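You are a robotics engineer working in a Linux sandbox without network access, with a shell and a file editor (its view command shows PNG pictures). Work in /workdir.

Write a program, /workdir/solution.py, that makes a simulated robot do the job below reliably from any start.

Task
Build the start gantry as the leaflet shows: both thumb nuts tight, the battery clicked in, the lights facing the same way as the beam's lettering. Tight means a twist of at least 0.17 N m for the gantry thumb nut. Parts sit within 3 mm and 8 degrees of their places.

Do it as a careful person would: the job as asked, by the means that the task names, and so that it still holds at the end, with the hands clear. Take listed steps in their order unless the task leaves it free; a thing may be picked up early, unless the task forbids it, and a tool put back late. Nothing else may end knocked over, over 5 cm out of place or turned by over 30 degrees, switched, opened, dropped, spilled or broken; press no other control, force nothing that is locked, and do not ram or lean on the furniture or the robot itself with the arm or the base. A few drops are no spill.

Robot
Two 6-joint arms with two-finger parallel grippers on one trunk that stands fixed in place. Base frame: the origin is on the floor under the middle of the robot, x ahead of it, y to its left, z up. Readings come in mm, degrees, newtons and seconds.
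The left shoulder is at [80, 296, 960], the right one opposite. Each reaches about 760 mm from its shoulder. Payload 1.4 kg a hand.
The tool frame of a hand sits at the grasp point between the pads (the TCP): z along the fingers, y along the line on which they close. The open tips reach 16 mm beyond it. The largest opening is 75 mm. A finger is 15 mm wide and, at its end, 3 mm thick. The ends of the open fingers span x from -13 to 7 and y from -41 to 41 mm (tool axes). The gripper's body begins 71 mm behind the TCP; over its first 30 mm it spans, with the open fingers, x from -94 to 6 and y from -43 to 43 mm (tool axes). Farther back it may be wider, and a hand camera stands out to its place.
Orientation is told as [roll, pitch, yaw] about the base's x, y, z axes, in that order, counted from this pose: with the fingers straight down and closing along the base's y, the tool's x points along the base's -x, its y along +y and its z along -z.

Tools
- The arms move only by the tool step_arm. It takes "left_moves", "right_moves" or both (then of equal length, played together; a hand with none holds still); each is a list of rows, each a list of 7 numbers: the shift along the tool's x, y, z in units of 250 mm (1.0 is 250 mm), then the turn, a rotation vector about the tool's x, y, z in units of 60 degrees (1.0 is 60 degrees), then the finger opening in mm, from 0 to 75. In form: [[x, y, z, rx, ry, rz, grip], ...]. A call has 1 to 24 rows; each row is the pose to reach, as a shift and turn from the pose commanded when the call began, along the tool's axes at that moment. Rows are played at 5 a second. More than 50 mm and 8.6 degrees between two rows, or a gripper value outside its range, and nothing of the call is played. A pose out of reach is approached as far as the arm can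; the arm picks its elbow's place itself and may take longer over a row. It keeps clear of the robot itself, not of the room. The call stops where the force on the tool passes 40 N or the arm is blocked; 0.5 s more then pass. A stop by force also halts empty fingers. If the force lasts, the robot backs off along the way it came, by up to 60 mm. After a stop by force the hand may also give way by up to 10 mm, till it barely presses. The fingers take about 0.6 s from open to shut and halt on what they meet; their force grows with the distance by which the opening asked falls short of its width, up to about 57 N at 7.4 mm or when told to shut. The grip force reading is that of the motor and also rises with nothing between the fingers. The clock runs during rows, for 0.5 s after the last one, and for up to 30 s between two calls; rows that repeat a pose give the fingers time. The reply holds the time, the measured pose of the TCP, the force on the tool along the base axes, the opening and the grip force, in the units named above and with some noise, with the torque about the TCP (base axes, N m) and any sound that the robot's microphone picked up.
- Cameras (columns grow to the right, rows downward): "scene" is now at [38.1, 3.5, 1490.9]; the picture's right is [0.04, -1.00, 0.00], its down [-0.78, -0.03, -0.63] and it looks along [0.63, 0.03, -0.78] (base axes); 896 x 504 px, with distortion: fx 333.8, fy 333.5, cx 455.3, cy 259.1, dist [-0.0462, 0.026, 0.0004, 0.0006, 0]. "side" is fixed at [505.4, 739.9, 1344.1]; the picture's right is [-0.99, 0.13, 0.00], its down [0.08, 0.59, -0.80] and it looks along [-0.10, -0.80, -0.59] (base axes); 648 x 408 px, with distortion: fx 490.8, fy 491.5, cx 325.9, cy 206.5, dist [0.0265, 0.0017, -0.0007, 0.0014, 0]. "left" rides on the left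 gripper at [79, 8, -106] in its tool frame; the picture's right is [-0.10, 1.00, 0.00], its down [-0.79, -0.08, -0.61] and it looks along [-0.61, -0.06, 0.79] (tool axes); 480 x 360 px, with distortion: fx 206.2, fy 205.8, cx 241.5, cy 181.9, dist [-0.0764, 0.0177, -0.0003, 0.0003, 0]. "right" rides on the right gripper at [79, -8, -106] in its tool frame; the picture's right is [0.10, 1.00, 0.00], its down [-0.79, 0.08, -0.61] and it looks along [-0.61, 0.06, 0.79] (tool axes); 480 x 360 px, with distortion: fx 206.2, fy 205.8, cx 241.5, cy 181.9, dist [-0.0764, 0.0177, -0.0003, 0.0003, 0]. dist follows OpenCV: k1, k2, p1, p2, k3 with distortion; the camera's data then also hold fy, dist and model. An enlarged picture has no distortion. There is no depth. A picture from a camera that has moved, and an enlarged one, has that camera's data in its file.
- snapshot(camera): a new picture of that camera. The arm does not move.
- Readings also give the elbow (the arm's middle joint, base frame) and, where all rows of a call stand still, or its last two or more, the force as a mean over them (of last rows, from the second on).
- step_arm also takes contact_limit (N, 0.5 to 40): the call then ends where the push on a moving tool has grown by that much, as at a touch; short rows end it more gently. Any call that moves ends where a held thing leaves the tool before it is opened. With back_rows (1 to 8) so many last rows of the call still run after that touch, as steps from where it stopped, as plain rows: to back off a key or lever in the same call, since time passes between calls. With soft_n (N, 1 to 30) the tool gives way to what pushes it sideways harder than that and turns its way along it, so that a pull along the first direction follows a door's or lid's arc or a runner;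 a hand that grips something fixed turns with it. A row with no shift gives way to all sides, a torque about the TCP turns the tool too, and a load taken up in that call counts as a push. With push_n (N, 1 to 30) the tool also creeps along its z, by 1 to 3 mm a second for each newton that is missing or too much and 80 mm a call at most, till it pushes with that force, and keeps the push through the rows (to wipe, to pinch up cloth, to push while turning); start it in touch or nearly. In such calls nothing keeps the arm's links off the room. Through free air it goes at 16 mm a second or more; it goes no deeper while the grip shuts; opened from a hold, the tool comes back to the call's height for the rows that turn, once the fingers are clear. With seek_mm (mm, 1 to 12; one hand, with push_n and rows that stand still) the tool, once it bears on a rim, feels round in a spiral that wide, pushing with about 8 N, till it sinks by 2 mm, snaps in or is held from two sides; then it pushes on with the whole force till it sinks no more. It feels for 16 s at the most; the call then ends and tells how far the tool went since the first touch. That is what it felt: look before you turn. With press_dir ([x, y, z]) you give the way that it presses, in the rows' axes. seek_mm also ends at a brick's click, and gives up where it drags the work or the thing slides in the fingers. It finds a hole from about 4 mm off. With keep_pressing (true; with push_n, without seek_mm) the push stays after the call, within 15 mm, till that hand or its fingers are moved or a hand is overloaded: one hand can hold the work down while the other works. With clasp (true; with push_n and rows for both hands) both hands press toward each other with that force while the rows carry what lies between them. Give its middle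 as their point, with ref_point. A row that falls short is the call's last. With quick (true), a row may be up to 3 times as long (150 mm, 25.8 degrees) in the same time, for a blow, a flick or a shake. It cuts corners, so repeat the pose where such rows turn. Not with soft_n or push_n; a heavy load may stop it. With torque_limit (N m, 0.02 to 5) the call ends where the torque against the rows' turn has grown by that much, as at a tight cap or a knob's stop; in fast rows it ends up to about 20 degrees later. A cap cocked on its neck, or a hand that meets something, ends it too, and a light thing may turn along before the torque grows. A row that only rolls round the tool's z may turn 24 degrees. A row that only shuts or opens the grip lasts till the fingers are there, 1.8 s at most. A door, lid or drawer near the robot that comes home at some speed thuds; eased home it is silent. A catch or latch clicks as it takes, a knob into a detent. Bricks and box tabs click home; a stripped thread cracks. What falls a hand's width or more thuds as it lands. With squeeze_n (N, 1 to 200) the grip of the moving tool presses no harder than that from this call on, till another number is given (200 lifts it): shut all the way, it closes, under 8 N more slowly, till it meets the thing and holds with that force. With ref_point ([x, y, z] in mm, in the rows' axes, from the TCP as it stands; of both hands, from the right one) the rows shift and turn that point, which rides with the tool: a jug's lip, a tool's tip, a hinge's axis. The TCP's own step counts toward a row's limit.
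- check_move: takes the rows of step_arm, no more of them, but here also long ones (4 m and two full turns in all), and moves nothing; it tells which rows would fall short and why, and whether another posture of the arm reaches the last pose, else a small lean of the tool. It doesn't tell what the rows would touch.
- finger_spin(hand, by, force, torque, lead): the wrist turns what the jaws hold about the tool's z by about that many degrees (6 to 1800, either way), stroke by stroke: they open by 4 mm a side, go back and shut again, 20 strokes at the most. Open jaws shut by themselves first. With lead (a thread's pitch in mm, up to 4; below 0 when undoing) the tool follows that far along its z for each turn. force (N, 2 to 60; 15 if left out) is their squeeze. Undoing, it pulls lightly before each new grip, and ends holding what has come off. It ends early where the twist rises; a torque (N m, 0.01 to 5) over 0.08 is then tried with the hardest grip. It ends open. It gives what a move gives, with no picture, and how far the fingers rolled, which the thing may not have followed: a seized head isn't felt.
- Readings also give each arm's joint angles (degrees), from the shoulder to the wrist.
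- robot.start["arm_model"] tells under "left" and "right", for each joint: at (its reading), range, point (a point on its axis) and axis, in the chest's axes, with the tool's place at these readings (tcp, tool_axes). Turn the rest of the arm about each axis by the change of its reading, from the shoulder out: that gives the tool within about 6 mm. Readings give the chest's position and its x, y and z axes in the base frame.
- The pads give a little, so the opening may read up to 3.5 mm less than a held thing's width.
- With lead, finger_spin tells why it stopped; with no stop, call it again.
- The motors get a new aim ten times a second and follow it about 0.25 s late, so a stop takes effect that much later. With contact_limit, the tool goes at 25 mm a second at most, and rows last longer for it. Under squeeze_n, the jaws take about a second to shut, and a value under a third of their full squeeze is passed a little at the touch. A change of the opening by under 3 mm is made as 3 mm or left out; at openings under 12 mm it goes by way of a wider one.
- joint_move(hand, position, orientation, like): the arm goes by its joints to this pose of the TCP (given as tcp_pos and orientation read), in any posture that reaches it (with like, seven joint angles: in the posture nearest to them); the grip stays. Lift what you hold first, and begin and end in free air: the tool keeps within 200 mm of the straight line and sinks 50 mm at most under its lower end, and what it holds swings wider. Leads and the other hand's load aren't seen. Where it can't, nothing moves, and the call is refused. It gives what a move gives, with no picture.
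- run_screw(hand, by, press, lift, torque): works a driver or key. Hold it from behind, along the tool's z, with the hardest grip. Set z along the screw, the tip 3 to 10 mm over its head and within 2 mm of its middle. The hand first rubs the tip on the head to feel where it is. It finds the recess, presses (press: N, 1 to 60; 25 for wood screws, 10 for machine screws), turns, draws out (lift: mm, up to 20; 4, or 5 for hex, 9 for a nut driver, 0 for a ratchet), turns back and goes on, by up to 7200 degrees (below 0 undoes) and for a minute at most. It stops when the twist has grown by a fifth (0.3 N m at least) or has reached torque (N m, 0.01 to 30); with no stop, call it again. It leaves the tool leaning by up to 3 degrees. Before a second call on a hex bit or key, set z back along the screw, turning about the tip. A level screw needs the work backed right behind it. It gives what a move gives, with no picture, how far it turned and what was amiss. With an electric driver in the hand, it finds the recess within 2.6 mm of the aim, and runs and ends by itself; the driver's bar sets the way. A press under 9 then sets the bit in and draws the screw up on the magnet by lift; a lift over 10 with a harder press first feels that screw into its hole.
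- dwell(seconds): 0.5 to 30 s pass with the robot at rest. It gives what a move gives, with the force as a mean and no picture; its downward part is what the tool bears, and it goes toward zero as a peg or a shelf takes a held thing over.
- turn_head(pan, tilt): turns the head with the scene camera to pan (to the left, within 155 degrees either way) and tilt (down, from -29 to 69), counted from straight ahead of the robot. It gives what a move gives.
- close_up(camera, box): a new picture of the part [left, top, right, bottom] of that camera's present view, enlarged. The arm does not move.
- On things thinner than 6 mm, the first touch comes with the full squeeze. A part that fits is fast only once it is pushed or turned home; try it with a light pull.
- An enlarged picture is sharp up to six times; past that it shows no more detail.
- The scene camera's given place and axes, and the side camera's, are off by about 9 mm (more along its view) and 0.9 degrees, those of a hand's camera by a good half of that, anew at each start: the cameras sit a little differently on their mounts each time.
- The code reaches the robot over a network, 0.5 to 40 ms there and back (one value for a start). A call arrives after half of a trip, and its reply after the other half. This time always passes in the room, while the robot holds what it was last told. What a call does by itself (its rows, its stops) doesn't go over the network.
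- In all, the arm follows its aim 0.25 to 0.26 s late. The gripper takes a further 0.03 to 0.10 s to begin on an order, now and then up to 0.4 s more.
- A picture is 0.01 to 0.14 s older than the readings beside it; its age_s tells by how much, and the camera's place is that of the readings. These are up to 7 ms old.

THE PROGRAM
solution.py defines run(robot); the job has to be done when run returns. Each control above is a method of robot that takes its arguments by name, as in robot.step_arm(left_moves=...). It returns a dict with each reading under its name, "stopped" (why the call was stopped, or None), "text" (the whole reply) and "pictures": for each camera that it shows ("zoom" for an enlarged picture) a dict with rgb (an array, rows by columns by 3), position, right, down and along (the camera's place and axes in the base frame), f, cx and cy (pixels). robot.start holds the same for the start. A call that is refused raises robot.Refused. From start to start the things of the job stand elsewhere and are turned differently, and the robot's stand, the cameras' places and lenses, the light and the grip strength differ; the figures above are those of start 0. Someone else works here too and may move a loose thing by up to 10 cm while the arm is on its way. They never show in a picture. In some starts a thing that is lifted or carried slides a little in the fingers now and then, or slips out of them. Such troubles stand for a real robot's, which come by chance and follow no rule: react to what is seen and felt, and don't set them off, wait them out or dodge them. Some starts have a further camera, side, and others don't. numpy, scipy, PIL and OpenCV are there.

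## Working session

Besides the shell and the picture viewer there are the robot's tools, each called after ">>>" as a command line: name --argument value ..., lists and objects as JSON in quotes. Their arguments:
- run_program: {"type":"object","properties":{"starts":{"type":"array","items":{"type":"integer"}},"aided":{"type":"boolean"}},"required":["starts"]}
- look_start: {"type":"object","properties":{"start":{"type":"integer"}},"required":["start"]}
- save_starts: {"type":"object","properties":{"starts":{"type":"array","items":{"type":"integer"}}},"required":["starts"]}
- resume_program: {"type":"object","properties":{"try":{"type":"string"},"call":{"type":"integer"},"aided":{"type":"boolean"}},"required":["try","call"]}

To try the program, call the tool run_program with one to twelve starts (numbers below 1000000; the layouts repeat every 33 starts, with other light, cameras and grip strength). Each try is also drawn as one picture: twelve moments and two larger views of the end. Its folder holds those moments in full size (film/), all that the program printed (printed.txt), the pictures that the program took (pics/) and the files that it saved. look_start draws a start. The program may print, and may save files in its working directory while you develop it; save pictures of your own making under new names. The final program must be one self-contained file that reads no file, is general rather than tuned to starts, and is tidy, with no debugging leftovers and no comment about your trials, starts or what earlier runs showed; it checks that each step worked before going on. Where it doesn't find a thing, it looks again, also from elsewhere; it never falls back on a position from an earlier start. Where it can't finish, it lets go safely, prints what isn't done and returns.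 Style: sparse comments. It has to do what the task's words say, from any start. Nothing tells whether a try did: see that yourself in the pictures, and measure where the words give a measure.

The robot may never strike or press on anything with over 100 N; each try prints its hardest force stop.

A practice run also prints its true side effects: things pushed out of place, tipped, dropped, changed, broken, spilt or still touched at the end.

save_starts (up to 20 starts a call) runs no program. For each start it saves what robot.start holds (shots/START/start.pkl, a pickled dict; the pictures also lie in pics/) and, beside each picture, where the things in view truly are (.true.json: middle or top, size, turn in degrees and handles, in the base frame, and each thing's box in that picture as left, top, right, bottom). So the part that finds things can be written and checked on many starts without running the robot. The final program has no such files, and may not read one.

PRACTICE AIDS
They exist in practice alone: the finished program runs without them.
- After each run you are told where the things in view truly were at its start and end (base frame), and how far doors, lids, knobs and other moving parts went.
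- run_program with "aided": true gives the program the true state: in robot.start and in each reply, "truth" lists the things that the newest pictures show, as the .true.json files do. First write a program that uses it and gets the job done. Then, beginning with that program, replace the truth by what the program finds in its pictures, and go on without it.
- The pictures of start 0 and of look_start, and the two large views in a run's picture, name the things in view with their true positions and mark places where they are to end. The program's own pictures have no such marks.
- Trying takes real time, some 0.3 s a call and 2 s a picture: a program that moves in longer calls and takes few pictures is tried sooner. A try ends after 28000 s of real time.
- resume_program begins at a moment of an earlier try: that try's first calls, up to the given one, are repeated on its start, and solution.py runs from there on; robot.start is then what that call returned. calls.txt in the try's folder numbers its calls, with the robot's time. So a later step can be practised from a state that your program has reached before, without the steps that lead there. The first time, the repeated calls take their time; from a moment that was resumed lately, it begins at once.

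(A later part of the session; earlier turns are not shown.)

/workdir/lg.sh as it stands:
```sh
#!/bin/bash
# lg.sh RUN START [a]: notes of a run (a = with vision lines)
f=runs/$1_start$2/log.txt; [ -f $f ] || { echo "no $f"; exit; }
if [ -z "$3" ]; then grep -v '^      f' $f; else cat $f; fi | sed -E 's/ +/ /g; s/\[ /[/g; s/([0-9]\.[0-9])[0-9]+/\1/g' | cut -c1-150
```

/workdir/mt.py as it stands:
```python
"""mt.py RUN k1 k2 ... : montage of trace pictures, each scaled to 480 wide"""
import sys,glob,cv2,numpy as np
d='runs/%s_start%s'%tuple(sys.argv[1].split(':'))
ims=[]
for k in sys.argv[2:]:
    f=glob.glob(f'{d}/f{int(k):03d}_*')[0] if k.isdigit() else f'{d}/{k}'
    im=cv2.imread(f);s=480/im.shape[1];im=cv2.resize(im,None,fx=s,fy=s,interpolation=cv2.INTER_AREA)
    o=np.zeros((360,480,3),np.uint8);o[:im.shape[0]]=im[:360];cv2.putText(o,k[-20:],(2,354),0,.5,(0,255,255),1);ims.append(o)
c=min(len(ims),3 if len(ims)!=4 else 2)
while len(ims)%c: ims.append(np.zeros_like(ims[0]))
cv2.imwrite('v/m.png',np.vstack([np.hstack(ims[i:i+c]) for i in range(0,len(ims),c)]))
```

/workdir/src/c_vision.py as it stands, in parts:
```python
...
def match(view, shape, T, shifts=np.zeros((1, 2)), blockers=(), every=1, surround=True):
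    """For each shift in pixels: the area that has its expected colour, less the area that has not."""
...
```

```bash
cd /workdir && grep -h '^      f' runs/037_start111/log.txt | head -3; cat > t71.py <<'E'
import re,glob,sys,collections,numpy as np
S=collections.defaultdict(list)
for f in glob.glob(f'runs/{sys.argv[1]}_start*/log.txt'):
    for l in open(f):
        m=re.match(r'\s+f(\d+) \d+ t\d+ (\w+) (.+?) b([\d.]+) c(-?[\d.]+) L(\d+).*?(id)?$',l.rstrip())
        if m and not m[7]: S[(m[3].rstrip(' 12').split()[-1],m[2]=='scene')].append((float(m[4]),float(m[5]),f[5:-8],m[1]))
for k,v in sorted(S.items()):
    b=np.array([x[0] for x in v]);c=np.array([x[1] for x in v]);least={'base':.66,'nut':.48,'battery':.48}.get(k[0],.54)
    print(k,len(v),'below',(b<least).sum(),'b',np.percentile(b,[1,5,25,50]).round(2),'c',np.percentile(c,[1,5,25,50]).round(2))
    if len(sys.argv)>2 and k[0] in sys.argv[2:]: print('   ',[(x[2][-3:],x[3],x[0]) for x in v if x[0]<least])
E
python3 t71.py 037 base beam nut battery light flag left right
```

```text
      f001 6 t8 scene table b0.55 c0.50 L1929 [0. 0. 0. 0. 0. 0.]
      f002 7 t8 scene leaflet b0.89 c0.81 L571 [0. 0. 0. 0. 0. 0.] id
      f003 9 t8 scene base b0.87 c0.83 L2614 [0. 0. 0. 0. 0. 0.] id
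('base', False) 1584 below 33 b [0.6  0.74 0.82 0.85] c [0.   0.05 0.74 0.8 ]
    [('132', '102', 0.65), ('132', '104', 0.46), ('132', '108', 0.61), ('132', '112', 0.59), ('132', '116', 0.57), ('132', '120', 0.52), ('144', '134', 0.63), ('144', '138', 0.49), ('111', '130', 0.62), ('143', '117', 0.58), ('135', '048', 0.64), ('135', '232', 0.65), ('135', '234', 0.6), ('153', '096', 0.63), ('153', '104', 0.61), ('153', '108', 0.64), ('147', '127', 0.62), ('147', '138', 0.6), ('147', '142', 0.45), ('147', '182', 0.64), ('147', '332', 0.64), ('147', '580', 0.05), ('147', '590', 0.62), ('147', '598', 0.63), ('138', '140', 0.52), ('138', '144', 0.46), ('138', '148', 0.65), ('138', '492', 0.47), ('138', '514', 0.42), ('138', '536', 0.49), ('138', '558', 0.42), ('138', '580', 0.46), ('156', '122', 0.65)]
('base', True) 13 below 0 b [0.83 0.84 0.86 0.87] c [0.82 0.83 0.85 0.86]
    []
('battery', False) 340 below 1 b [0.62 0.68 0.77 0.8 ] c [0.12 0.28 0.57 0.68]
    [('111', '329', 0.19)]
('battery', True) 11 below 0 b [0.73 0.75 0.8  0.81] c [0.38 0.38 0.42 0.54]
    []
('beam', False) 1034 below 17 b [0.49 0.61 0.71 0.78] c [-0.45  0.31  0.72  0.83]
    [('132', '447', 0.49), ('144', '432', 0.37), ('144', '434', 0.37), ('144', '442', 0.49), ('111', '455', 0.53), ('153', '423', 0.53), ('153', '427', 0.49), ('147', '589', 0.17), ('147', '591', 0.26), ('147', '597', 0.52), ('147', '599', 0.53), ('147', '626', 0.44), ('147', '627', 0.34), ('147', '631', 0.38), ('147', '635', 0.36), ('147', '639', 0.26), ('147', '643', 0.25)]
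('beam', True) 147 below 0 b [0.68 0.7  0.76 0.78] c [0.58 0.6  0.7  0.83]
    []
('flag', False) 172 below 1 b [0.67 0.71 0.75 0.78] c [-0.33 -0.04  0.58  0.7 ]
    [('111', '504', 0.52)]
('flag', True) 17 below 0 b [0.76 0.76 0.83 0.87] c [0.77 0.78 0.84 0.87]
    []
('left', False) 36 below 0 b [0.73 0.74 0.78 0.81] c [0.13 0.34 0.44 0.55]
    []
('light', False) 785 below 5 b [0.62 0.66 0.73 0.77] c [0.02 0.41 0.64 0.74]
    [('132', '372', 0.01), ('143', '362', 0.13), ('135', '031', 0.02), ('147', '612', 0.51), ('147', '613', 0.52)]
('light', True) 46 below 0 b [0.62 0.64 0.68 0.73] c [-0.06  0.1   0.59  0.72]
    []
('nut', False) 760 below 0 b [0.65 0.75 0.81 0.83] c [0.21 0.36 0.58 0.71]
    []
('right', False) 37 below 0 b [0.71 0.73 0.75 0.77] c [0.16 0.21 0.36 0.43]
    []
('table', True) 12 below 1 b [0.53 0.54 0.58 0.6 ] c [0.4  0.42 0.47 0.5 ]
('tower', False) 638 below 74 b [0.24 0.44 0.61 0.7 ] c [-0.7  -0.33  0.03  0.28]
```

```bash
cd /workdir && awk '/f573/,/f660/' runs/037_start147/log.txt | sed -E 's/ +/ /g' | cut -c1-130; python3 mt.py 037:147 580 589 591 597 626 631 612 639 643
```

```text
 f573 1410 t1528 right yellow light b0.73 c0.12 L160 [-0.3 -0.5 0.7 0.4 0.6 -0.3]
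 1528 [1411] ['yellow light'] seem gone in right camera
 f574 1412 t1528 right yellow light b0.74 c0.03 L159 [-0.3 0. 0.7 0.5 0.1 0.4] id
 f575 1413 t1528 right yellow light b0.73 c0.05 L159 [-0.2 -0. 0.8 0.3 0. 0.1] id
 f576 1415 t1532 right yellow light b0.76 c-0.13 L153 [-0.2 -0.9 1.6 0.1 0.7 -0.7]
 f577 1417 t1533 right yellow light b0.78 c0.05 L156 [-0.4 -1. 1.6 -0.7 0.7 -0.3]
 1535 [1418] width 22.2 of 23 force 53.1
 f578 1420 t1536 right yellow light b0.74 c0.00 L148 [ 0.4 -0.1 0.5 -0.3 1.1 -1.4]
 f579 1424 t1548 right yellow light b0.72 c0.72 L147 [-0. 0. 0.1 0.1 0.3 -0.7]
 f580 1425 t1548 right base b0.05 c-0.87 L52 [-5.7 1.7 -0.9 -0.1 0.1 1.5]
 1556 [1433] put down at height 3.8 off [-0.4 -1.42 3.88 -0.4 0.39 -0.16]
 f581 1437 t1560 right yellow light b0.60 c0.71 L136 [ 0.7 0.5 1.1 0.3 -0.1 -0.1] id
 f582 1437 t1560 right yellow light b0.67 c0.73 L152 [ 1.6 0.8 0.8 0.2 0.1 -1.1]
 1560 [1438] == yellow light: left cost 1.9 tilt 30 stop None
 f583 1444 t1571 left yellow light b0.78 c0.82 L137 [-3.2 0.7 -0.6 0.3 0.4 3.3] id
 f584 1444 t1571 left yellow light b0.78 c0.81 L137 [-3.1 0.5 -0.5 0.2 0.2 2.8]
 f585 1447 t1574 left yellow light b0.73 c0.54 L149 [-0.4 0.2 0.6 0.3 0.1 1.2]
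 f586 1449 t1575 left yellow light b0.71 c0.49 L150 [-0.9 -0.8 0.5 0.3 0. 0.6]
 1577 [1451] width 22.2 of 23 force 53.6
 f587 1453 t1579 left yellow light b0.70 c0.47 L140 [-0.7 -0.3 0.5 0.3 -0.3 0.8]
 f588 1457 t1587 left yellow light b0.66 c0.57 L138 [ 0. 1.2 0.4 1.3 -0. 0.1]
 f589 1458 t1587 left beam b0.17 c-0.30 L43 [-3.2 -0.5 0. 0. 0. 0.6]
 1587 [1458] witness merit 0.93 of 3 from [-117.15 -179.29 100.3 ]
 f590 1461 t1591 right base b0.62 c0.62 L2305 [-32.6 10.8 0.5 0.3 0.3 3.4]
 f591 1464 t1594 left beam b0.26 c-0.03 L62 [-6.2 -0.4 0. 0. 0. -0.1]
 f592 1464 t1594 left yellow light b0.73 c0.72 L99 [-0. 0.6 0.2 0.9 -0. 0.2]
 f593 1466 t1594 right beam b0.54 c0.58 L838 [-4.7 -0.1 -0.7 0.4 0.2 -0.1]
 f594 1466 t1594 right yellow light b0.55 c0.24 L112 [-0.4 1.3 0.5 -0.8 -0.2 0.1]
 f595 1468 t1594 scene beam b0.67 c0.53 L1781 [-7. -5.2 -0.3 -0. 0.1 -0.3]
 1597 [1469] TROUBLE the yellow light was not seen over its place
 f596 1477 t1605 left yellow light b0.67 c0.55 L136 [ 0.2 -0.7 0.5 -2.3 -0.1 0.5]
 f597 1478 t1605 left beam b0.52 c-0.76 L130 [ 1.1 0. -0.1 0. 0. -0.1]
 1605 [1478] witness merit 0.93 of 4 from [-117.16 -179.35 100.36]
 f598 1481 t1609 right base b0.63 c0.61 L2240 [-25.9 15.1 0.6 0.1 0.5 3.6]
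 f599 1484 t1612 left beam b0.53 c-0.67 L150 [ 0.4 -0.4 -0.1 0. 0.1 0. ]
 f600 1484 t1612 left yellow light b0.72 c0.77 L106 [ 0. 0.4 -0.2 1.2 0.1 0.2]
 f601 1486 t1612 right beam b0.61 c0.64 L764 [0.6 0.6 0.8 0.5 0.7 0.4]
 f602 1486 t1612 right yellow light b0.60 c0.34 L120 [ 0. 1. -1. 0.3 0.1 0.1]
 f603 1490 t1615 left beam b0.65 c-0.53 L143 [-0.8 -0.3 -0.2 -0. 0.2 -0.1]
 f604 1490 t1615 left yellow light b0.72 c0.69 L101 [-0. 0.1 -0. 0.4 0.1 0.1]
 f605 1492 t1615 right beam b0.60 c0.63 L788 [-0.1 0.1 -0.1 0.1 0.6 0.1]
 f606 1492 t1615 right yellow light b0.63 c0.44 L107 [ 0.4 0.4 -0.5 -0.2 -0. -0.1]
 1615 [1492] aligned 1 [ 0.49 0.29 15.51 -0.23 0.4 -0.37] way [ 0.12 -0.12] sd [0.4 0.61 0.27 0.38 0.17 0.25]
 1617 [1493] sunk [-0.62 -0.71 5.9 -1.05 1.29 -0.38]
 f607 1495 t1617 left beam b0.62 c-0.13 L210 [-0.6 -1.3 -2.1 0.8 0.3 -0.1]
 f608 1495 t1617 left yellow light b0.64 c0.50 L75 [ 0. 0.2 -0. 0.2 0. 0. ]
 f609 1497 t1617 right beam b0.61 c0.61 L859 [ 0.1 0.2 -0.1 0.2 0.5 0.2]
 f610 1497 t1617 right yellow light b0.62 c0.52 L78 [ 0.3 0.1 0.1 -0.4 -0.2 0.1]
 1617 [1497] seen [-0.56 -0.71 6.05 -0.99 1.05 -0.45]
 1617 [1497] felt [-0.09 -0.48 5.39 -0.97 1.04 -0.45]
 f611 1500 t1619 left beam b0.66 c-0.08 L164 [-0.6 1.7 -0.7 -0. 0.2 -0.2]
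 f612 1500 t1619 left yellow light b0.51 c0.22 L67 [ 0.1 0.1 0.3 0.2 -0. 0. ]
 f613 1500 t1619 left yellow light b0.52 c0.21 L68 [ 0. -0.1 0.2 1.7 0. 0. ]
 f614 1502 t1619 right beam b0.63 c0.64 L866 [ 0.6 -1.5 -0.1 0.1 0.4 0.3]
 f615 1502 t1619 right yellow light b0.66 c0.51 L67 [-0.3 0.1 -0.1 0.3 -0. -0.1]
 1619 [1502] pressed [-0.56 -0.66 0.75 -1.21 1.48 -0.49]
 f616 1508 t1625 left beam b0.73 c0.20 L328 [-0.8 -1.2 -0.8 0.1 0.3 -0.2]
 f617 1508 t1625 left yellow light b0.71 c0.66 L89 [ 0.2 0.6 1.5 0.5 0.1 -0.1]
 f618 1510 t1625 right beam b0.61 c0.63 L861 [ 0.4 0.7 -0. 0.1 0.4 0.3]
 f619 1510 t1625 right yellow light b0.72 c0.50 L171 [-1.1 0.2 -0.8 -0.7 0.8 -0.5]
 1625 [1510] seated ['left camera', 'right camera'] [-0.06 -0.41 0.37 -0.66 -0.62 -0.57]
 1625 [1511] == flag: right cost 3.5 tilt 15 stop None
 f620 1516 t1637 right flag b0.66 c0.78 L87 [ 1.6 -1.3 -1.1 -0.4 1. -0.1] id
 f621 1516 t1637 right flag b0.80 c0.82 L93 [ 1.5 -2.1 -7.6 0.3 1.2 0.1]
 f622 1519 t1639 right flag b0.77 c0.74 L114 [ 0.6 0.2 -2.4 -0.1 0.4 0. ]
 f623 1522 t1641 right flag b0.78 c0.72 L124 [-0.1 -0.3 -1.7 -0. 0.1 0.1]
 1646 [1527] width 17.4 of 18 force 53.7
 f624 1529 t1648 right flag b0.74 c0.88 L117 [-0. -0.5 -1.7 -0.1 -0.9 -0.3]
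 f625 1532 t1653 right flag b0.78 c0.90 L117 [-0. -0.4 -0.8 -0. 0.1 -0.4]
 f626 1533 t1653 right beam b0.44 c-0.18 L296 [-0.6 0.6 0.1 0. 0.1 -0.1]
 f627 1536 t1654 right beam b0.34 c-0.18 L454 [-0.5 0.3 -0.1 0. 0.1 -0.3]
 f628 1536 t1654 right flag b0.77 c0.89 L114 [ 0. -0.2 -0.7 0.2 0.2 -0.3]
 f629 1538 t1654 scene beam b0.70 c0.60 L1362 [-1.3 0.1 -0.1 0. -0.1 -0.3]
 f630 1538 t1654 scene flag b0.78 c0.82 L197 [-0.8 -0.7 -1.6 0.2 0.2 -0.2]
 f631 1545 t1660 right beam b0.38 c-0.18 L415 [-1.6 -0.2 -0. -0.1 0.1 0.1]
 f632 1545 t1660 right flag b0.75 c0.94 L107 [ 0. 0. -0.1 0. 0.2 -0.1]
 f633 1547 t1660 scene beam b0.69 c0.63 L1348 [-0.1 0. 0.1 -0. -0.2 -0.1]
 f634 1547 t1660 scene flag b0.76 c0.83 L166 [ 0.8 -1.8 -0.1 -0.1 -0.1 -0.4]
 f635 1550 t1661 right beam b0.36 c-0.16 L449 [-0.6 -0. 0.1 -0. 0. -0. ]
 f636 1550 t1661 right flag b0.76 c0.90 L106 [-0. 0.3 -0.1 -0. 0.2 0. ]
 f637 1552 t1661 scene beam b0.69 c0.64 L1343 [-0. 0.1 -0. -0.1 -0.2 -0.1]
 f638 1552 t1661 scene flag b0.76 c0.84 L196 [ 0. -0.2 -0.2 -0. -0. -0.1]
 1661 [1552] aligned 2 [-0.12 0.77 14.73 -0.82 0.19 -0.57] way [0.22 0.07] sd [0.3 0.19 0.48 0.15 0.13 0.34]
 1663 [1553] sunk [ 0.04 -1.02 4.44 -2.33 -0.08 -0.59]
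 f639 1555 t1663 right beam b0.26 c-0.18 L458 [-0.6 -0.1 0. 0. 0. -0. ]
 f640 1555 t1663 right flag b0.79 c0.93 L106 [-0. 0.1 0. 0.1 0.2 0. ]
 f641 1557 t1663 scene beam b0.68 c0.67 L1282 [-0.1 0. 0.2 -0.1 -0.2 -0.1]
 f642 1557 t1663 scene flag b0.83 c0.78 L176 [ 0.1 -0.4 -0.1 -0.2 -0. -0. ]
 1663 [1557] seen [ 0.29 -0.94 4.4 -2.41 -0.13 -0.58]
 1663 [1557] felt [ 0.08 -0.64 5. -2.39 -0.12 -0.56]
 f643 1560 t1665 right beam b0.25 c-0.24 L448 [-0.2 -0.1 -0.2 -0. 0. -0.1]
 f644 1560 t1665 right flag b0.80 c0.93 L108 [-0.1 -0.2 -0.8 -0. 0.1 -0.1]
 f645 1562 t1665 scene beam b0.68 c0.67 L1277 [ 0. 0. 0.1 -0.1 -0.1 -0. ]
 f646 1562 t1665 scene flag b0.80 c0.77 L182 [ 0.1 0.7 0.2 0.1 -0. -0. ]
 1665 [1562] pressed [ 0.69 -0.79 0.96 -2.47 -0.53 -0.54]
 f647 1568 t1671 right beam b0.60 c-0.07 L499 [-0.7 1.5 -0. 0.1 0. 0.1]
 f648 1568 t1671 right flag b0.82 c0.95 L96 [ 0. -0.5 -0.6 0.1 0.7 -0. ]
 f649 1570 t1671 scene beam b0.68 c0.59 L1370 [ 0.2 -1.1 0.2 -0.1 -0.1 -0.1]
 f650 1570 t1671 scene flag b0.85 c0.88 L283 [ 0.1 -0.5 0.1 -0.2 0.1 0.2]
 1671 [1570] seated ['right camera', 'scene camera'] [ 0.46 -0.02 0.22 -0.68 -0.08 0.18]
 f651 1574 t1677 scene beam b0.71 c0.60 L1514 [-0.1 0.1 0.2 -0.1 -0.1 -0.1]
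 f652 1574 t1677 scene battery b0.81 c0.53 L196 [0. 0.6 0.2 1.5 1.6 0.1]
 1677 [1574] seated ['scene camera'] [-0.55 0.17 0.4 -1.15 1.49 0.04]
 f653 1576 t1677 scene beam b0.72 c0.60 L1618 [-0.1 0. 0.2 -0.1 -0.1 -0. ]
 f654 1576 t1677 scene red light b0.71 c0.79 L189 [ 0.4 0.6 -1.2 0.4 1.8 -0.2]
 1677 [1576] seated ['scene camera'] [-0.54 0.02 -0.18 -1.56 0.33 -0.27]
 f655 1578 t1677 scene beam b0.72 c0.61 L1605 [-0.1 -0. 0.3 -0.1 -0.1 -0.1]
 f656 1578 t1677 scene green light b0.69 c0.70 L190 [ 0.3 -0.5 -1.2 0.3 1.9 -0.2]
 1677 [1578] seated ['scene camera'] [ 0.44 -0.16 -0.3 -1.7 0.36 -0.16]
 f657 1580 t1677 scene beam b0.71 c0.60 L1726 [-0.1 0. 0.2 -0.1 -0.1 -0.1]
 f658 1580 t1677 scene yellow light b0.64 c0.60 L199 [-0.1 -0.1 -0.8 0.3 1.8 -0.7]
 1677 [1580] seated ['scene camera'] [ 0.08 -0.2 -0.49 -1.55 0.36 -0.69]
 f659 1582 t1677 scene beam b0.70 c0.60 L1391 [-0.1 0. 0.2 -0.1 -0.1 -0. ]
 f660 1582 t1677 scene flag b0.87 c0.91 L439 [ 1. -0.8 -1.7 -0. 0.8 0.1]
```

View /workdir/v/m.png

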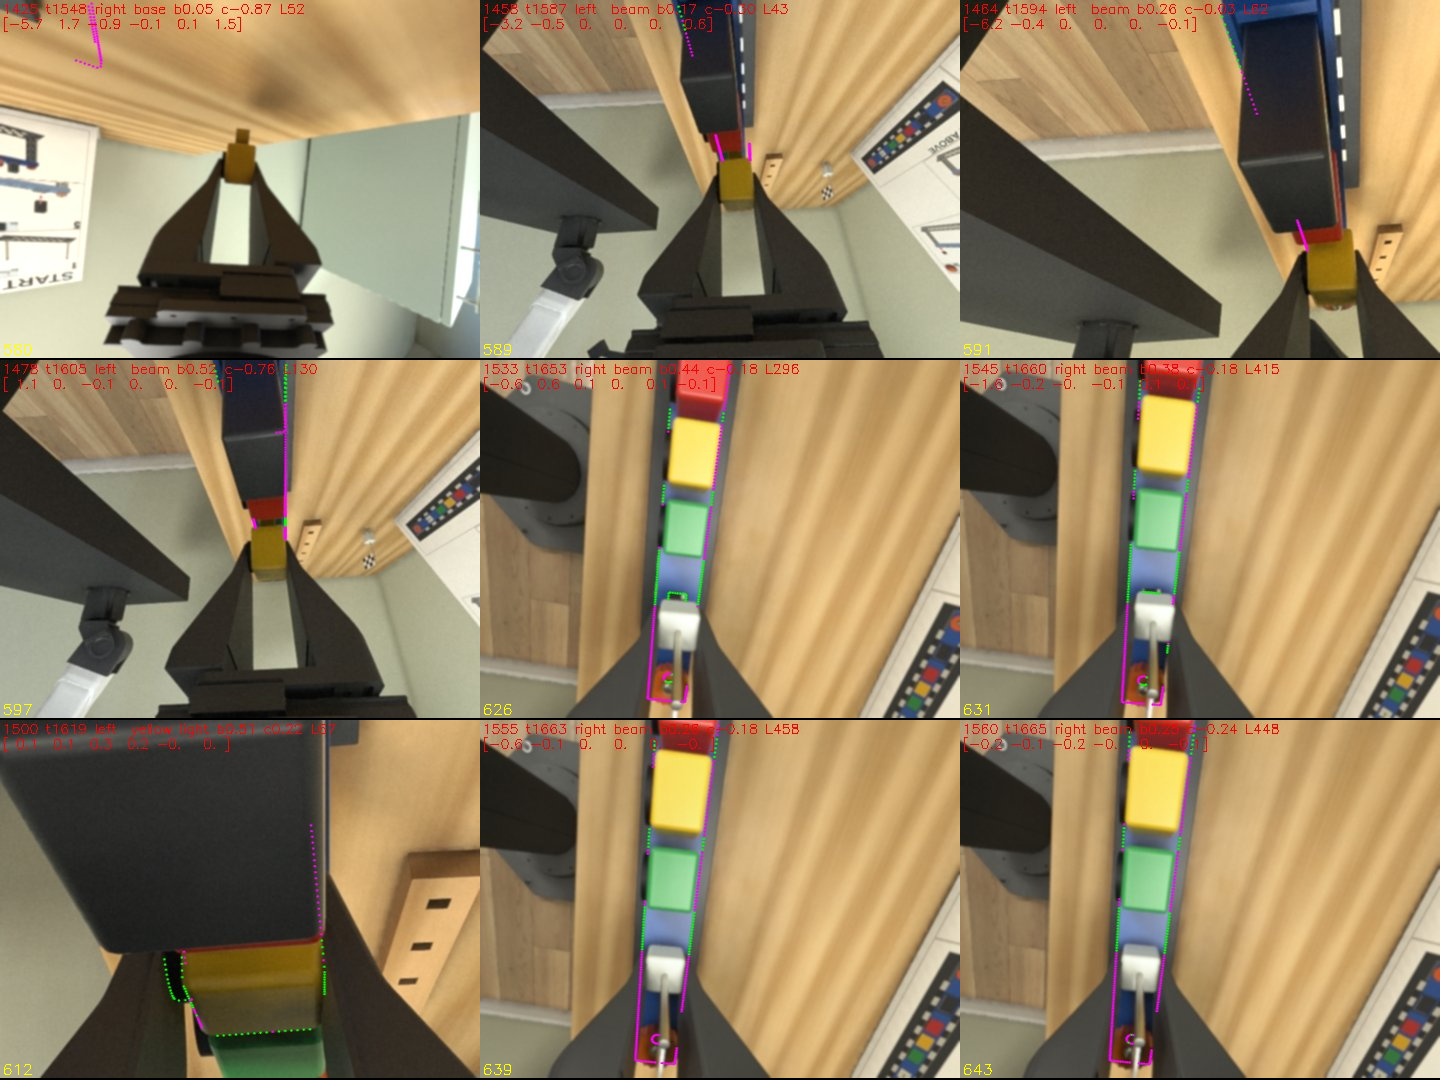

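```bash
cd /workdir && ./lg.sh 037 147 | awk '/== red light/,0' | cut -c1-140 | head -90; ./lg.sh 037 147 | grep -n "TROUBLE\|gone" | head -20
```

```text
 1177 [959] == red light: right cost 2.9 tilt 30 stop None
 1190 [967] TROUBLE the red light is not free to be taken so
 1193 [971] ['green light'] seem gone in scene camera
 1193 [972] ['green light'] seem gone in scene camera
 1193 [972] == red light: right cost 3.9 tilt 15 stop None
 1206 [985] width 21.8 of 23 force 54.1
 1215 [992] witness merit 1.0 of 3 from [83.7 163.4 154.0]
 1232 [1021] aligned 3 [-0.2 0.3 14.8 -0.0 -1.1 0.2] way [0.1 0.1] sd [0.1 0.1 0.1 0.3 0.1 0.1]
 1234 [1022] sunk [0.2 -0.3 4.9 -0.8 -1.8 0.3]
 1234 [1026] seen [-0.0 -0.2 5.4 -0.8 -1.7 0.3 ]
 1234 [1026] felt [0. -0.1 5.4 -0.8 -1.7 0.2]
 1236 [1031] pressed [0.3 -0.2 1.0 -0.9 -1.8 0.2]
 1241 [1039] seated ['right camera', 'left camera'] [-0.4 0.5 0.4 0.5 0.3 -0.2]
 1241 [1040] == green light: right cost 1.7 tilt 15 stop None
 1260 [1052] width 22.9 of 24 force 53.6
 1268 [1059] witness merit 0.7 of 4 from [-87.9 210.0 72.5 ]
 1282 [1080] aligned 2 [-0.2 0.0 15.5 -0. -0.0 -0.2 ] way [0.1 0.1] sd [0.1 0.1 0.1 0.1 0.1 0.1]
 1284 [1081] sunk [0.5 -1.0 7.9 -0.8 -0.6 -0.2]
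 1289 [1082] wiggled [0.4 -1.0 1.9 -1.2 -0.9 -0.7]
 1289 [1086] seen [0.3 -0.6 2.1 -1.2 -0.8 -0.7 ]
 1289 [1086] felt [0.3 -0.1 1.4 -1.2 -0.8 -0.7 ]
 1290 [1091] pressed [0.3 -0.8 0.6 -1.5 -0.9 -0.7]
 1296 [1099] seated ['right camera', 'left camera'] [-0.0 -0.7 0.3 -1.1 0.2 -0.9 ]
 1296 [1100] == yellow light: right cost 8.3 tilt 15 stop [390.9 -90.4 871.6]
 1319 [1116] width 22.6 of 23 force 53.5
 1341 [1148] aligned 3 [-0.1 0.2 14.4 -0.1 0.5 0.2] way [0.1 0.1] sd [0.5 0.1 0.2 0.1 0.4 0.2]
 1343 [1149] sunk [-1.3 3.2 8.8 0.0 0.3 -0.1]
 1348 [1150] wiggled [-1.8 2.2 5.7 -0.4 0.5 -0.2]
 1348 [1154] seen [-1.2 2.6 6.6 -0.1 0.6 -0.4]
 1348 [1154] felt [-0.9 0.1 6.9 -0.1 0.6 -0.4]
 1349 [1159] pressed [-2.1 -0.1 5.1 -0.2 0.7 -0.1]
 1356 [1165] pressed [-2.9 -0.3 4.6 -0.2 1.3 -0.5]
 1362 [1171] pressed [-3.3 -0.5 4.1 -0.2 1.9 -0.9]
 1379 [1202] aligned 3 [-0.2 0.4 14.4 -0.3 0.5 0.3] way [0.1 0.1] sd [0.5 0.1 0.2 0.1 0.5 0.2 ]
 1381 [1203] sunk [-0.4 1.9 6.3 -0.6 -0.0 0.0]
 1381 [1207] seen [-0.0 2.2 6.6 -0.5 -0.1 -0.0]
 1381 [1207] felt [-0.0 0.1 6.9 -0.5 -0.1 -0.0]
 1383 [1212] pressed [-1.3 -1.0 5.1 -0.9 -0.0 0.2]
 1389 [1218] pressed [-2.1 -1.2 4.5 -1.0 0.4 -0.0]
 1396 [1224] pressed [-2.3 -1.3 4.0 -1.1 0.9 -0.5]
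 1416 [1260] aligned 3 [0.0 1. 15.5 -1.0 -0.3 -0.7] way [0.1 0.1] sd [0.5 0.1 0.2 0.1 0.5 0.1]
 1418 [1261] sunk [-0.0 1.4 5.8 -1.7 -1.0 -0.8]
 1418 [1265] seen [0.0 1.6 6.2 -1.6 -1.0 -0.9]
 1418 [1265] felt [0.0 0.0 6.4 -1.6 -1.0 -0.9]
 1420 [1270] pressed [-1.3 -1.0 4.7 -2.0 -0.8 -0.6]
 1427 [1276] pressed [-0.0 0.4 5.4 -1.8 -0.4 -1.6]
 1433 [1282] pressed [0.0 0.5 5.4 -1.6 -0.3 -1.7]
 1448 [1311] aligned 3 [-0.7 1.1 14.6 -0.5 -0.2 -0.2] way [0.1 0.1] sd [0.5 0.3 0.3 0.1 0.5 0.2 ]
 1450 [1312] sunk [-0.2 1.1 6.2 -1.1 -1.0 -0.4]
 1450 [1316] seen [-0.0 1.5 6.6 -1.0 -1.0 -0.5]
 1450 [1316] felt [-0.0 0.0 6.8 -1.1 -1.0 -0.5]
 1452 [1321] pressed [-0.1 0.2 6.3 -1.1 -1.0 -0.6]
 1458 [1327] pressed [-0.8 -0.2 5.9 -1.2 -0.4 -1.1]
 1465 [1333] pressed [-0.9 -0.1 5.4 -1.1 0.0 -1.7]
 1482 [1364] aligned 3 [-0.4 -0.4 15.4 0.3 -0.4 0.3] way [0.1 0.1] sd [0.5 0.1 0.2 0.1 0.5 0.1]
 1484 [1365] sunk [0.1 1.0 7.5 -0.0 -1.1 0.0]
 1488 [1366] wiggled [-0.4 0.2 5. -0.4 -0.7 -0.3 ]
 1488 [1370] seen [-0.0 1.3 6.3 0.0 -0.7 -0.5]
 1488 [1370] felt [-0.0 0.0 6.5 0.0 -0.7 -0.5]
 1490 [1375] pressed [-0.1 0.1 6.1 0.0 -0.7 -0.6]
 1497 [1381] pressed [-0.7 -0.2 5.7 0.0 -0.2 -1.0]
 1503 [1387] pressed [-0.9 -0.3 5.3 -0.0 0.2 -1.5]
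 1507 [1390] TROUBLE the yellow light did not go in
 1521 [1402] put down at height 5.8 off [0.0 0.7 7.0 1.7 -0.3 -1.0]
 1525 [1407] == yellow light: right cost 7.1 tilt 37 stop [379.2 221.3 740. ]
 1528 [1411] ['yellow light'] seem gone in right camera
 1535 [1418] width 22.2 of 23 force 53.1
 1556 [1433] put down at height 3.8 off [-0.4 -1.4 3.8 -0.4 0.3 -0.1]
 1560 [1438] == yellow light: left cost 1.9 tilt 30 stop None
 1577 [1451] width 22.2 of 23 force 53.6
 1587 [1458] witness merit 0.9 of 3 from [-117.1 -179.2 100.3 ]
 1597 [1469] TROUBLE the yellow light was not seen over its place
 1605 [1478] witness merit 0.9 of 4 from [-117.1 -179.3 100.3]
 1615 [1492] aligned 1 [0.4 0.2 15.5 -0.2 0.4 -0.3] way [0.1 -0.1] sd [0.4 0.6 0.2 0.3 0.1 0.2]
 1617 [1493] sunk [-0.6 -0.7 5.9 -1.0 1.2 -0.3]
 1617 [1497] seen [-0.5 -0.7 6.0 -0.9 1.0 -0.4]
 1617 [1497] felt [-0.0 -0.4 5.3 -0.9 1.0 -0.4]
 1619 [1502] pressed [-0.5 -0.6 0.7 -1.2 1.4 -0.4]
 1625 [1510] seated ['left camera', 'right camera'] [-0.0 -0.4 0.3 -0.6 -0.6 -0.5]
 1625 [1511] == flag: right cost 3.5 tilt 15 stop None
 1646 [1527] width 17.4 of 18 force 53.7
 1661 [1552] aligned 2 [-0.1 0.7 14.7 -0.8 0.1 -0.5] way [0.2 0.0] sd [0.3 0.1 0.4 0.1 0.1 0.3]
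 1663 [1553] sunk [0.0 -1.0 4.4 -2.3 -0.0 -0.5]
 1663 [1557] seen [0.2 -0.9 4.4 -2.4 -0.1 -0.5]
 1663 [1557] felt [0.0 -0.6 5. -2.3 -0.1 -0.5]
 1665 [1562] pressed [0.6 -0.7 0.9 -2.4 -0.5 -0.5]
 1671 [1570] seated ['right camera', 'scene camera'] [0.4 -0.0 0.2 -0.6 -0.0 0.1]
 1677 [1574] seated ['scene camera'] [-0.5 0.1 0.4 -1.1 1.4 0.0]
 1677 [1576] seated ['scene camera'] [-0.5 0.0 -0.1 -1.5 0.3 -0.2]
 1677 [1578] seated ['scene camera'] [0.4 -0.1 -0.3 -1.7 0.3 -0.1]
147: 1190 [967] TROUBLE the red light is not free to be taken so
148: 1193 [971] ['green light'] seem gone in scene camera
149: 1193 [972] ['green light'] seem gone in scene camera
208: 1507 [1390] TROUBLE the yellow light did not go in
211: 1528 [1411] ['yellow light'] seem gone in right camera
217: 1597 [1469] TROUBLE the yellow light was not seen over its place
```

```bash
cd /workdir && grep -n "1348 \[1154\] seen" -B6 runs/037_start147/log.txt | cut -c1-110; grep -n "1362 \[1171\]" -B4 runs/037_start147/log.txt | cut -c1-110; grep -n "1503 \[1387\]" -B4 runs/037_start147/log.txt | cut -c1-110;  grep -n "FLAG_X\|LIGHT_X" src/a_geom.py src/b_shapes.py; grep -n "def light_shape" -A16 src/b_shapes.py
```

```text
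631- 1341 [1148] aligned 3 [-0.18  0.2  14.48 -0.19  0.56  0.23] way [0.14 0.15] sd [0.54 0.19 0.21 0.15 0.48 
632- 1343 [1149] sunk [-1.36  3.29  8.84  0.07  0.38 -0.16]
633- 1348 [1150] wiggled [-1.83  2.27  5.71 -0.42  0.56 -0.26]
634-      f461 1152 t1348 right beam b0.60 c0.83 L472 [ 0.2  0.7 -1.3 -0.1  0.2  0.3]
635-      f462 1152 t1348 right yellow light b0.73 c0.87 L121 [-0.1 -0.  -0.  -0.  -0.5  0.1]
636-      f463 1154 t1348 scene beam b0.77 c0.90 L807 [-0.2 -0.9 -0.5 -0.1 -0.3 -0.2]
637: 1348 [1154] seen [-1.24  2.62  6.65 -0.13  0.67 -0.44]
646- 1356 [1165] pressed [-2.91 -0.36  4.62 -0.21  1.34 -0.55]
647-      f470 1169 t1362 right beam b0.67 c0.92 L485 [-2.3 -3.8 -1.9  1.2  3.1  6.3]
648-      f471 1169 t1362 right yellow light b0.72 c0.85 L118 [ 1.  -0.   0.  -0.1 -0.3 -0. ]
649-      f472 1171 t1362 scene beam b0.78 c0.89 L802 [ 0.2 -0.  -0.3 -0.1 -0.2 -0. ]
650: 1362 [1171] pressed [-3.3  -0.58  4.16 -0.26  1.9  -0.98]
771- 1497 [1381] pressed [-0.76 -0.23  5.79  0.02 -0.23 -1.05]
772-      f566 1385 t1503 right beam b0.66 c0.80 L622 [ 0.5  1.2 -0.3  0.1  0.2 -0.3]
773-      f567 1385 t1503 right yellow light b0.67 c0.83 L113 [ 0.7 -0.1  0.  -0.1 -0.2 -0. ]
774-      f568 1387 t1503 scene beam b0.74 c0.68 L926 [-0.2 -1.1 -0.1 -0.  -0.   0.2]
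775: 1503 [1387] pressed [-0.94 -0.33  5.38 -0.04  0.28 -1.55]
src/b_shapes.py:143:LIGHT_X = {'red': -30.0, 'yellow': 0.0, 'green': 30.0}
src/b_shapes.py:144:FLAG_X, BATTERY_X, PEG = D('flagx', 72.0), D('batx', -72.0), 12.0
214:def light_shape(colour):
215-    s = Shape(1.0, 2.0)
216-    p = D('peg', 5.0)
217-    s.box(-p, p, -p, p, 0, PEG, colour, radius=D('pegr', 0.5))
218-    s.box(-D('lw', 12), D('lw', 12), -D('ld', 10), D('ld', 10), D('l0', PEG), D('l1', 40), colour, radius=D('lr', 2.0))
219-    s.prism(ring(D('ringr', 10.0), 24, (0, D('ringz', 26.6))), D('ld', 10), D('ringd', 13), DARK, FRONT)
220-    s.mark(ring(D('ringi', 8.7), 24, (0, D('ringz', 26.6))), D('ringd', 13), colour, FRONT)
221-    return s.done()
222-
223-
224-def flag_shape():
225-    s = Shape(1.0, 2.0)
226-    p = D('peg', 5.0)
227-    s.box(-p, p, -p, p, 0, PEG, PALE, radius=D('pegr', 0.5))
228-    s.box(-D('fw', 9), D('fw', 9), -D('fw', 9), D('fw', 9), D('f0', PEG), D('f1', 34.0), PALE, radius=D('fr', 1.5))
229-    s.prism(ring(D('poler', 1.5), 8), D('f1', 34.0), D('pole1', 88), ANY)
230-    x0, x1, z0, z1 = D('cx0', 1.2), D('cx1', 37.3), D('cz0', 59), D('cz1', 86)
```

```bash
cd /workdir && ls runs/037_start147/f46[0-9]* runs/037_start147/f47[0-2]* runs/037_start147/f56[6-8]* | tr '\n' ' '; python3 mt.py 037:147 461 462 463 470 471 472 566 567 568
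```

```text
runs/037_start147/f460_beam.jpg runs/037_start147/f461_beam.jpg runs/037_start147/f462_yellowlight.jpg runs/037_start147/f463_beam.jpg runs/037_start147/f464_beam.jpg runs/037_start147/f465_yellowlight.jpg runs/037_start147/f466_beam.jpg runs/037_start147/f467_beam.jpg runs/037_start147/f468_yellowlight.jpg runs/037_start147/f469_beam.jpg runs/037_start147/f470_beam.jpg runs/037_start147/f471_yellowlight.jpg runs/037_start147/f472_beam.jpg runs/037_start147/f566_beam.jpg runs/037_start147/f567_yellowlight.jpg runs/037_start147/f568_beam.jpg 
```

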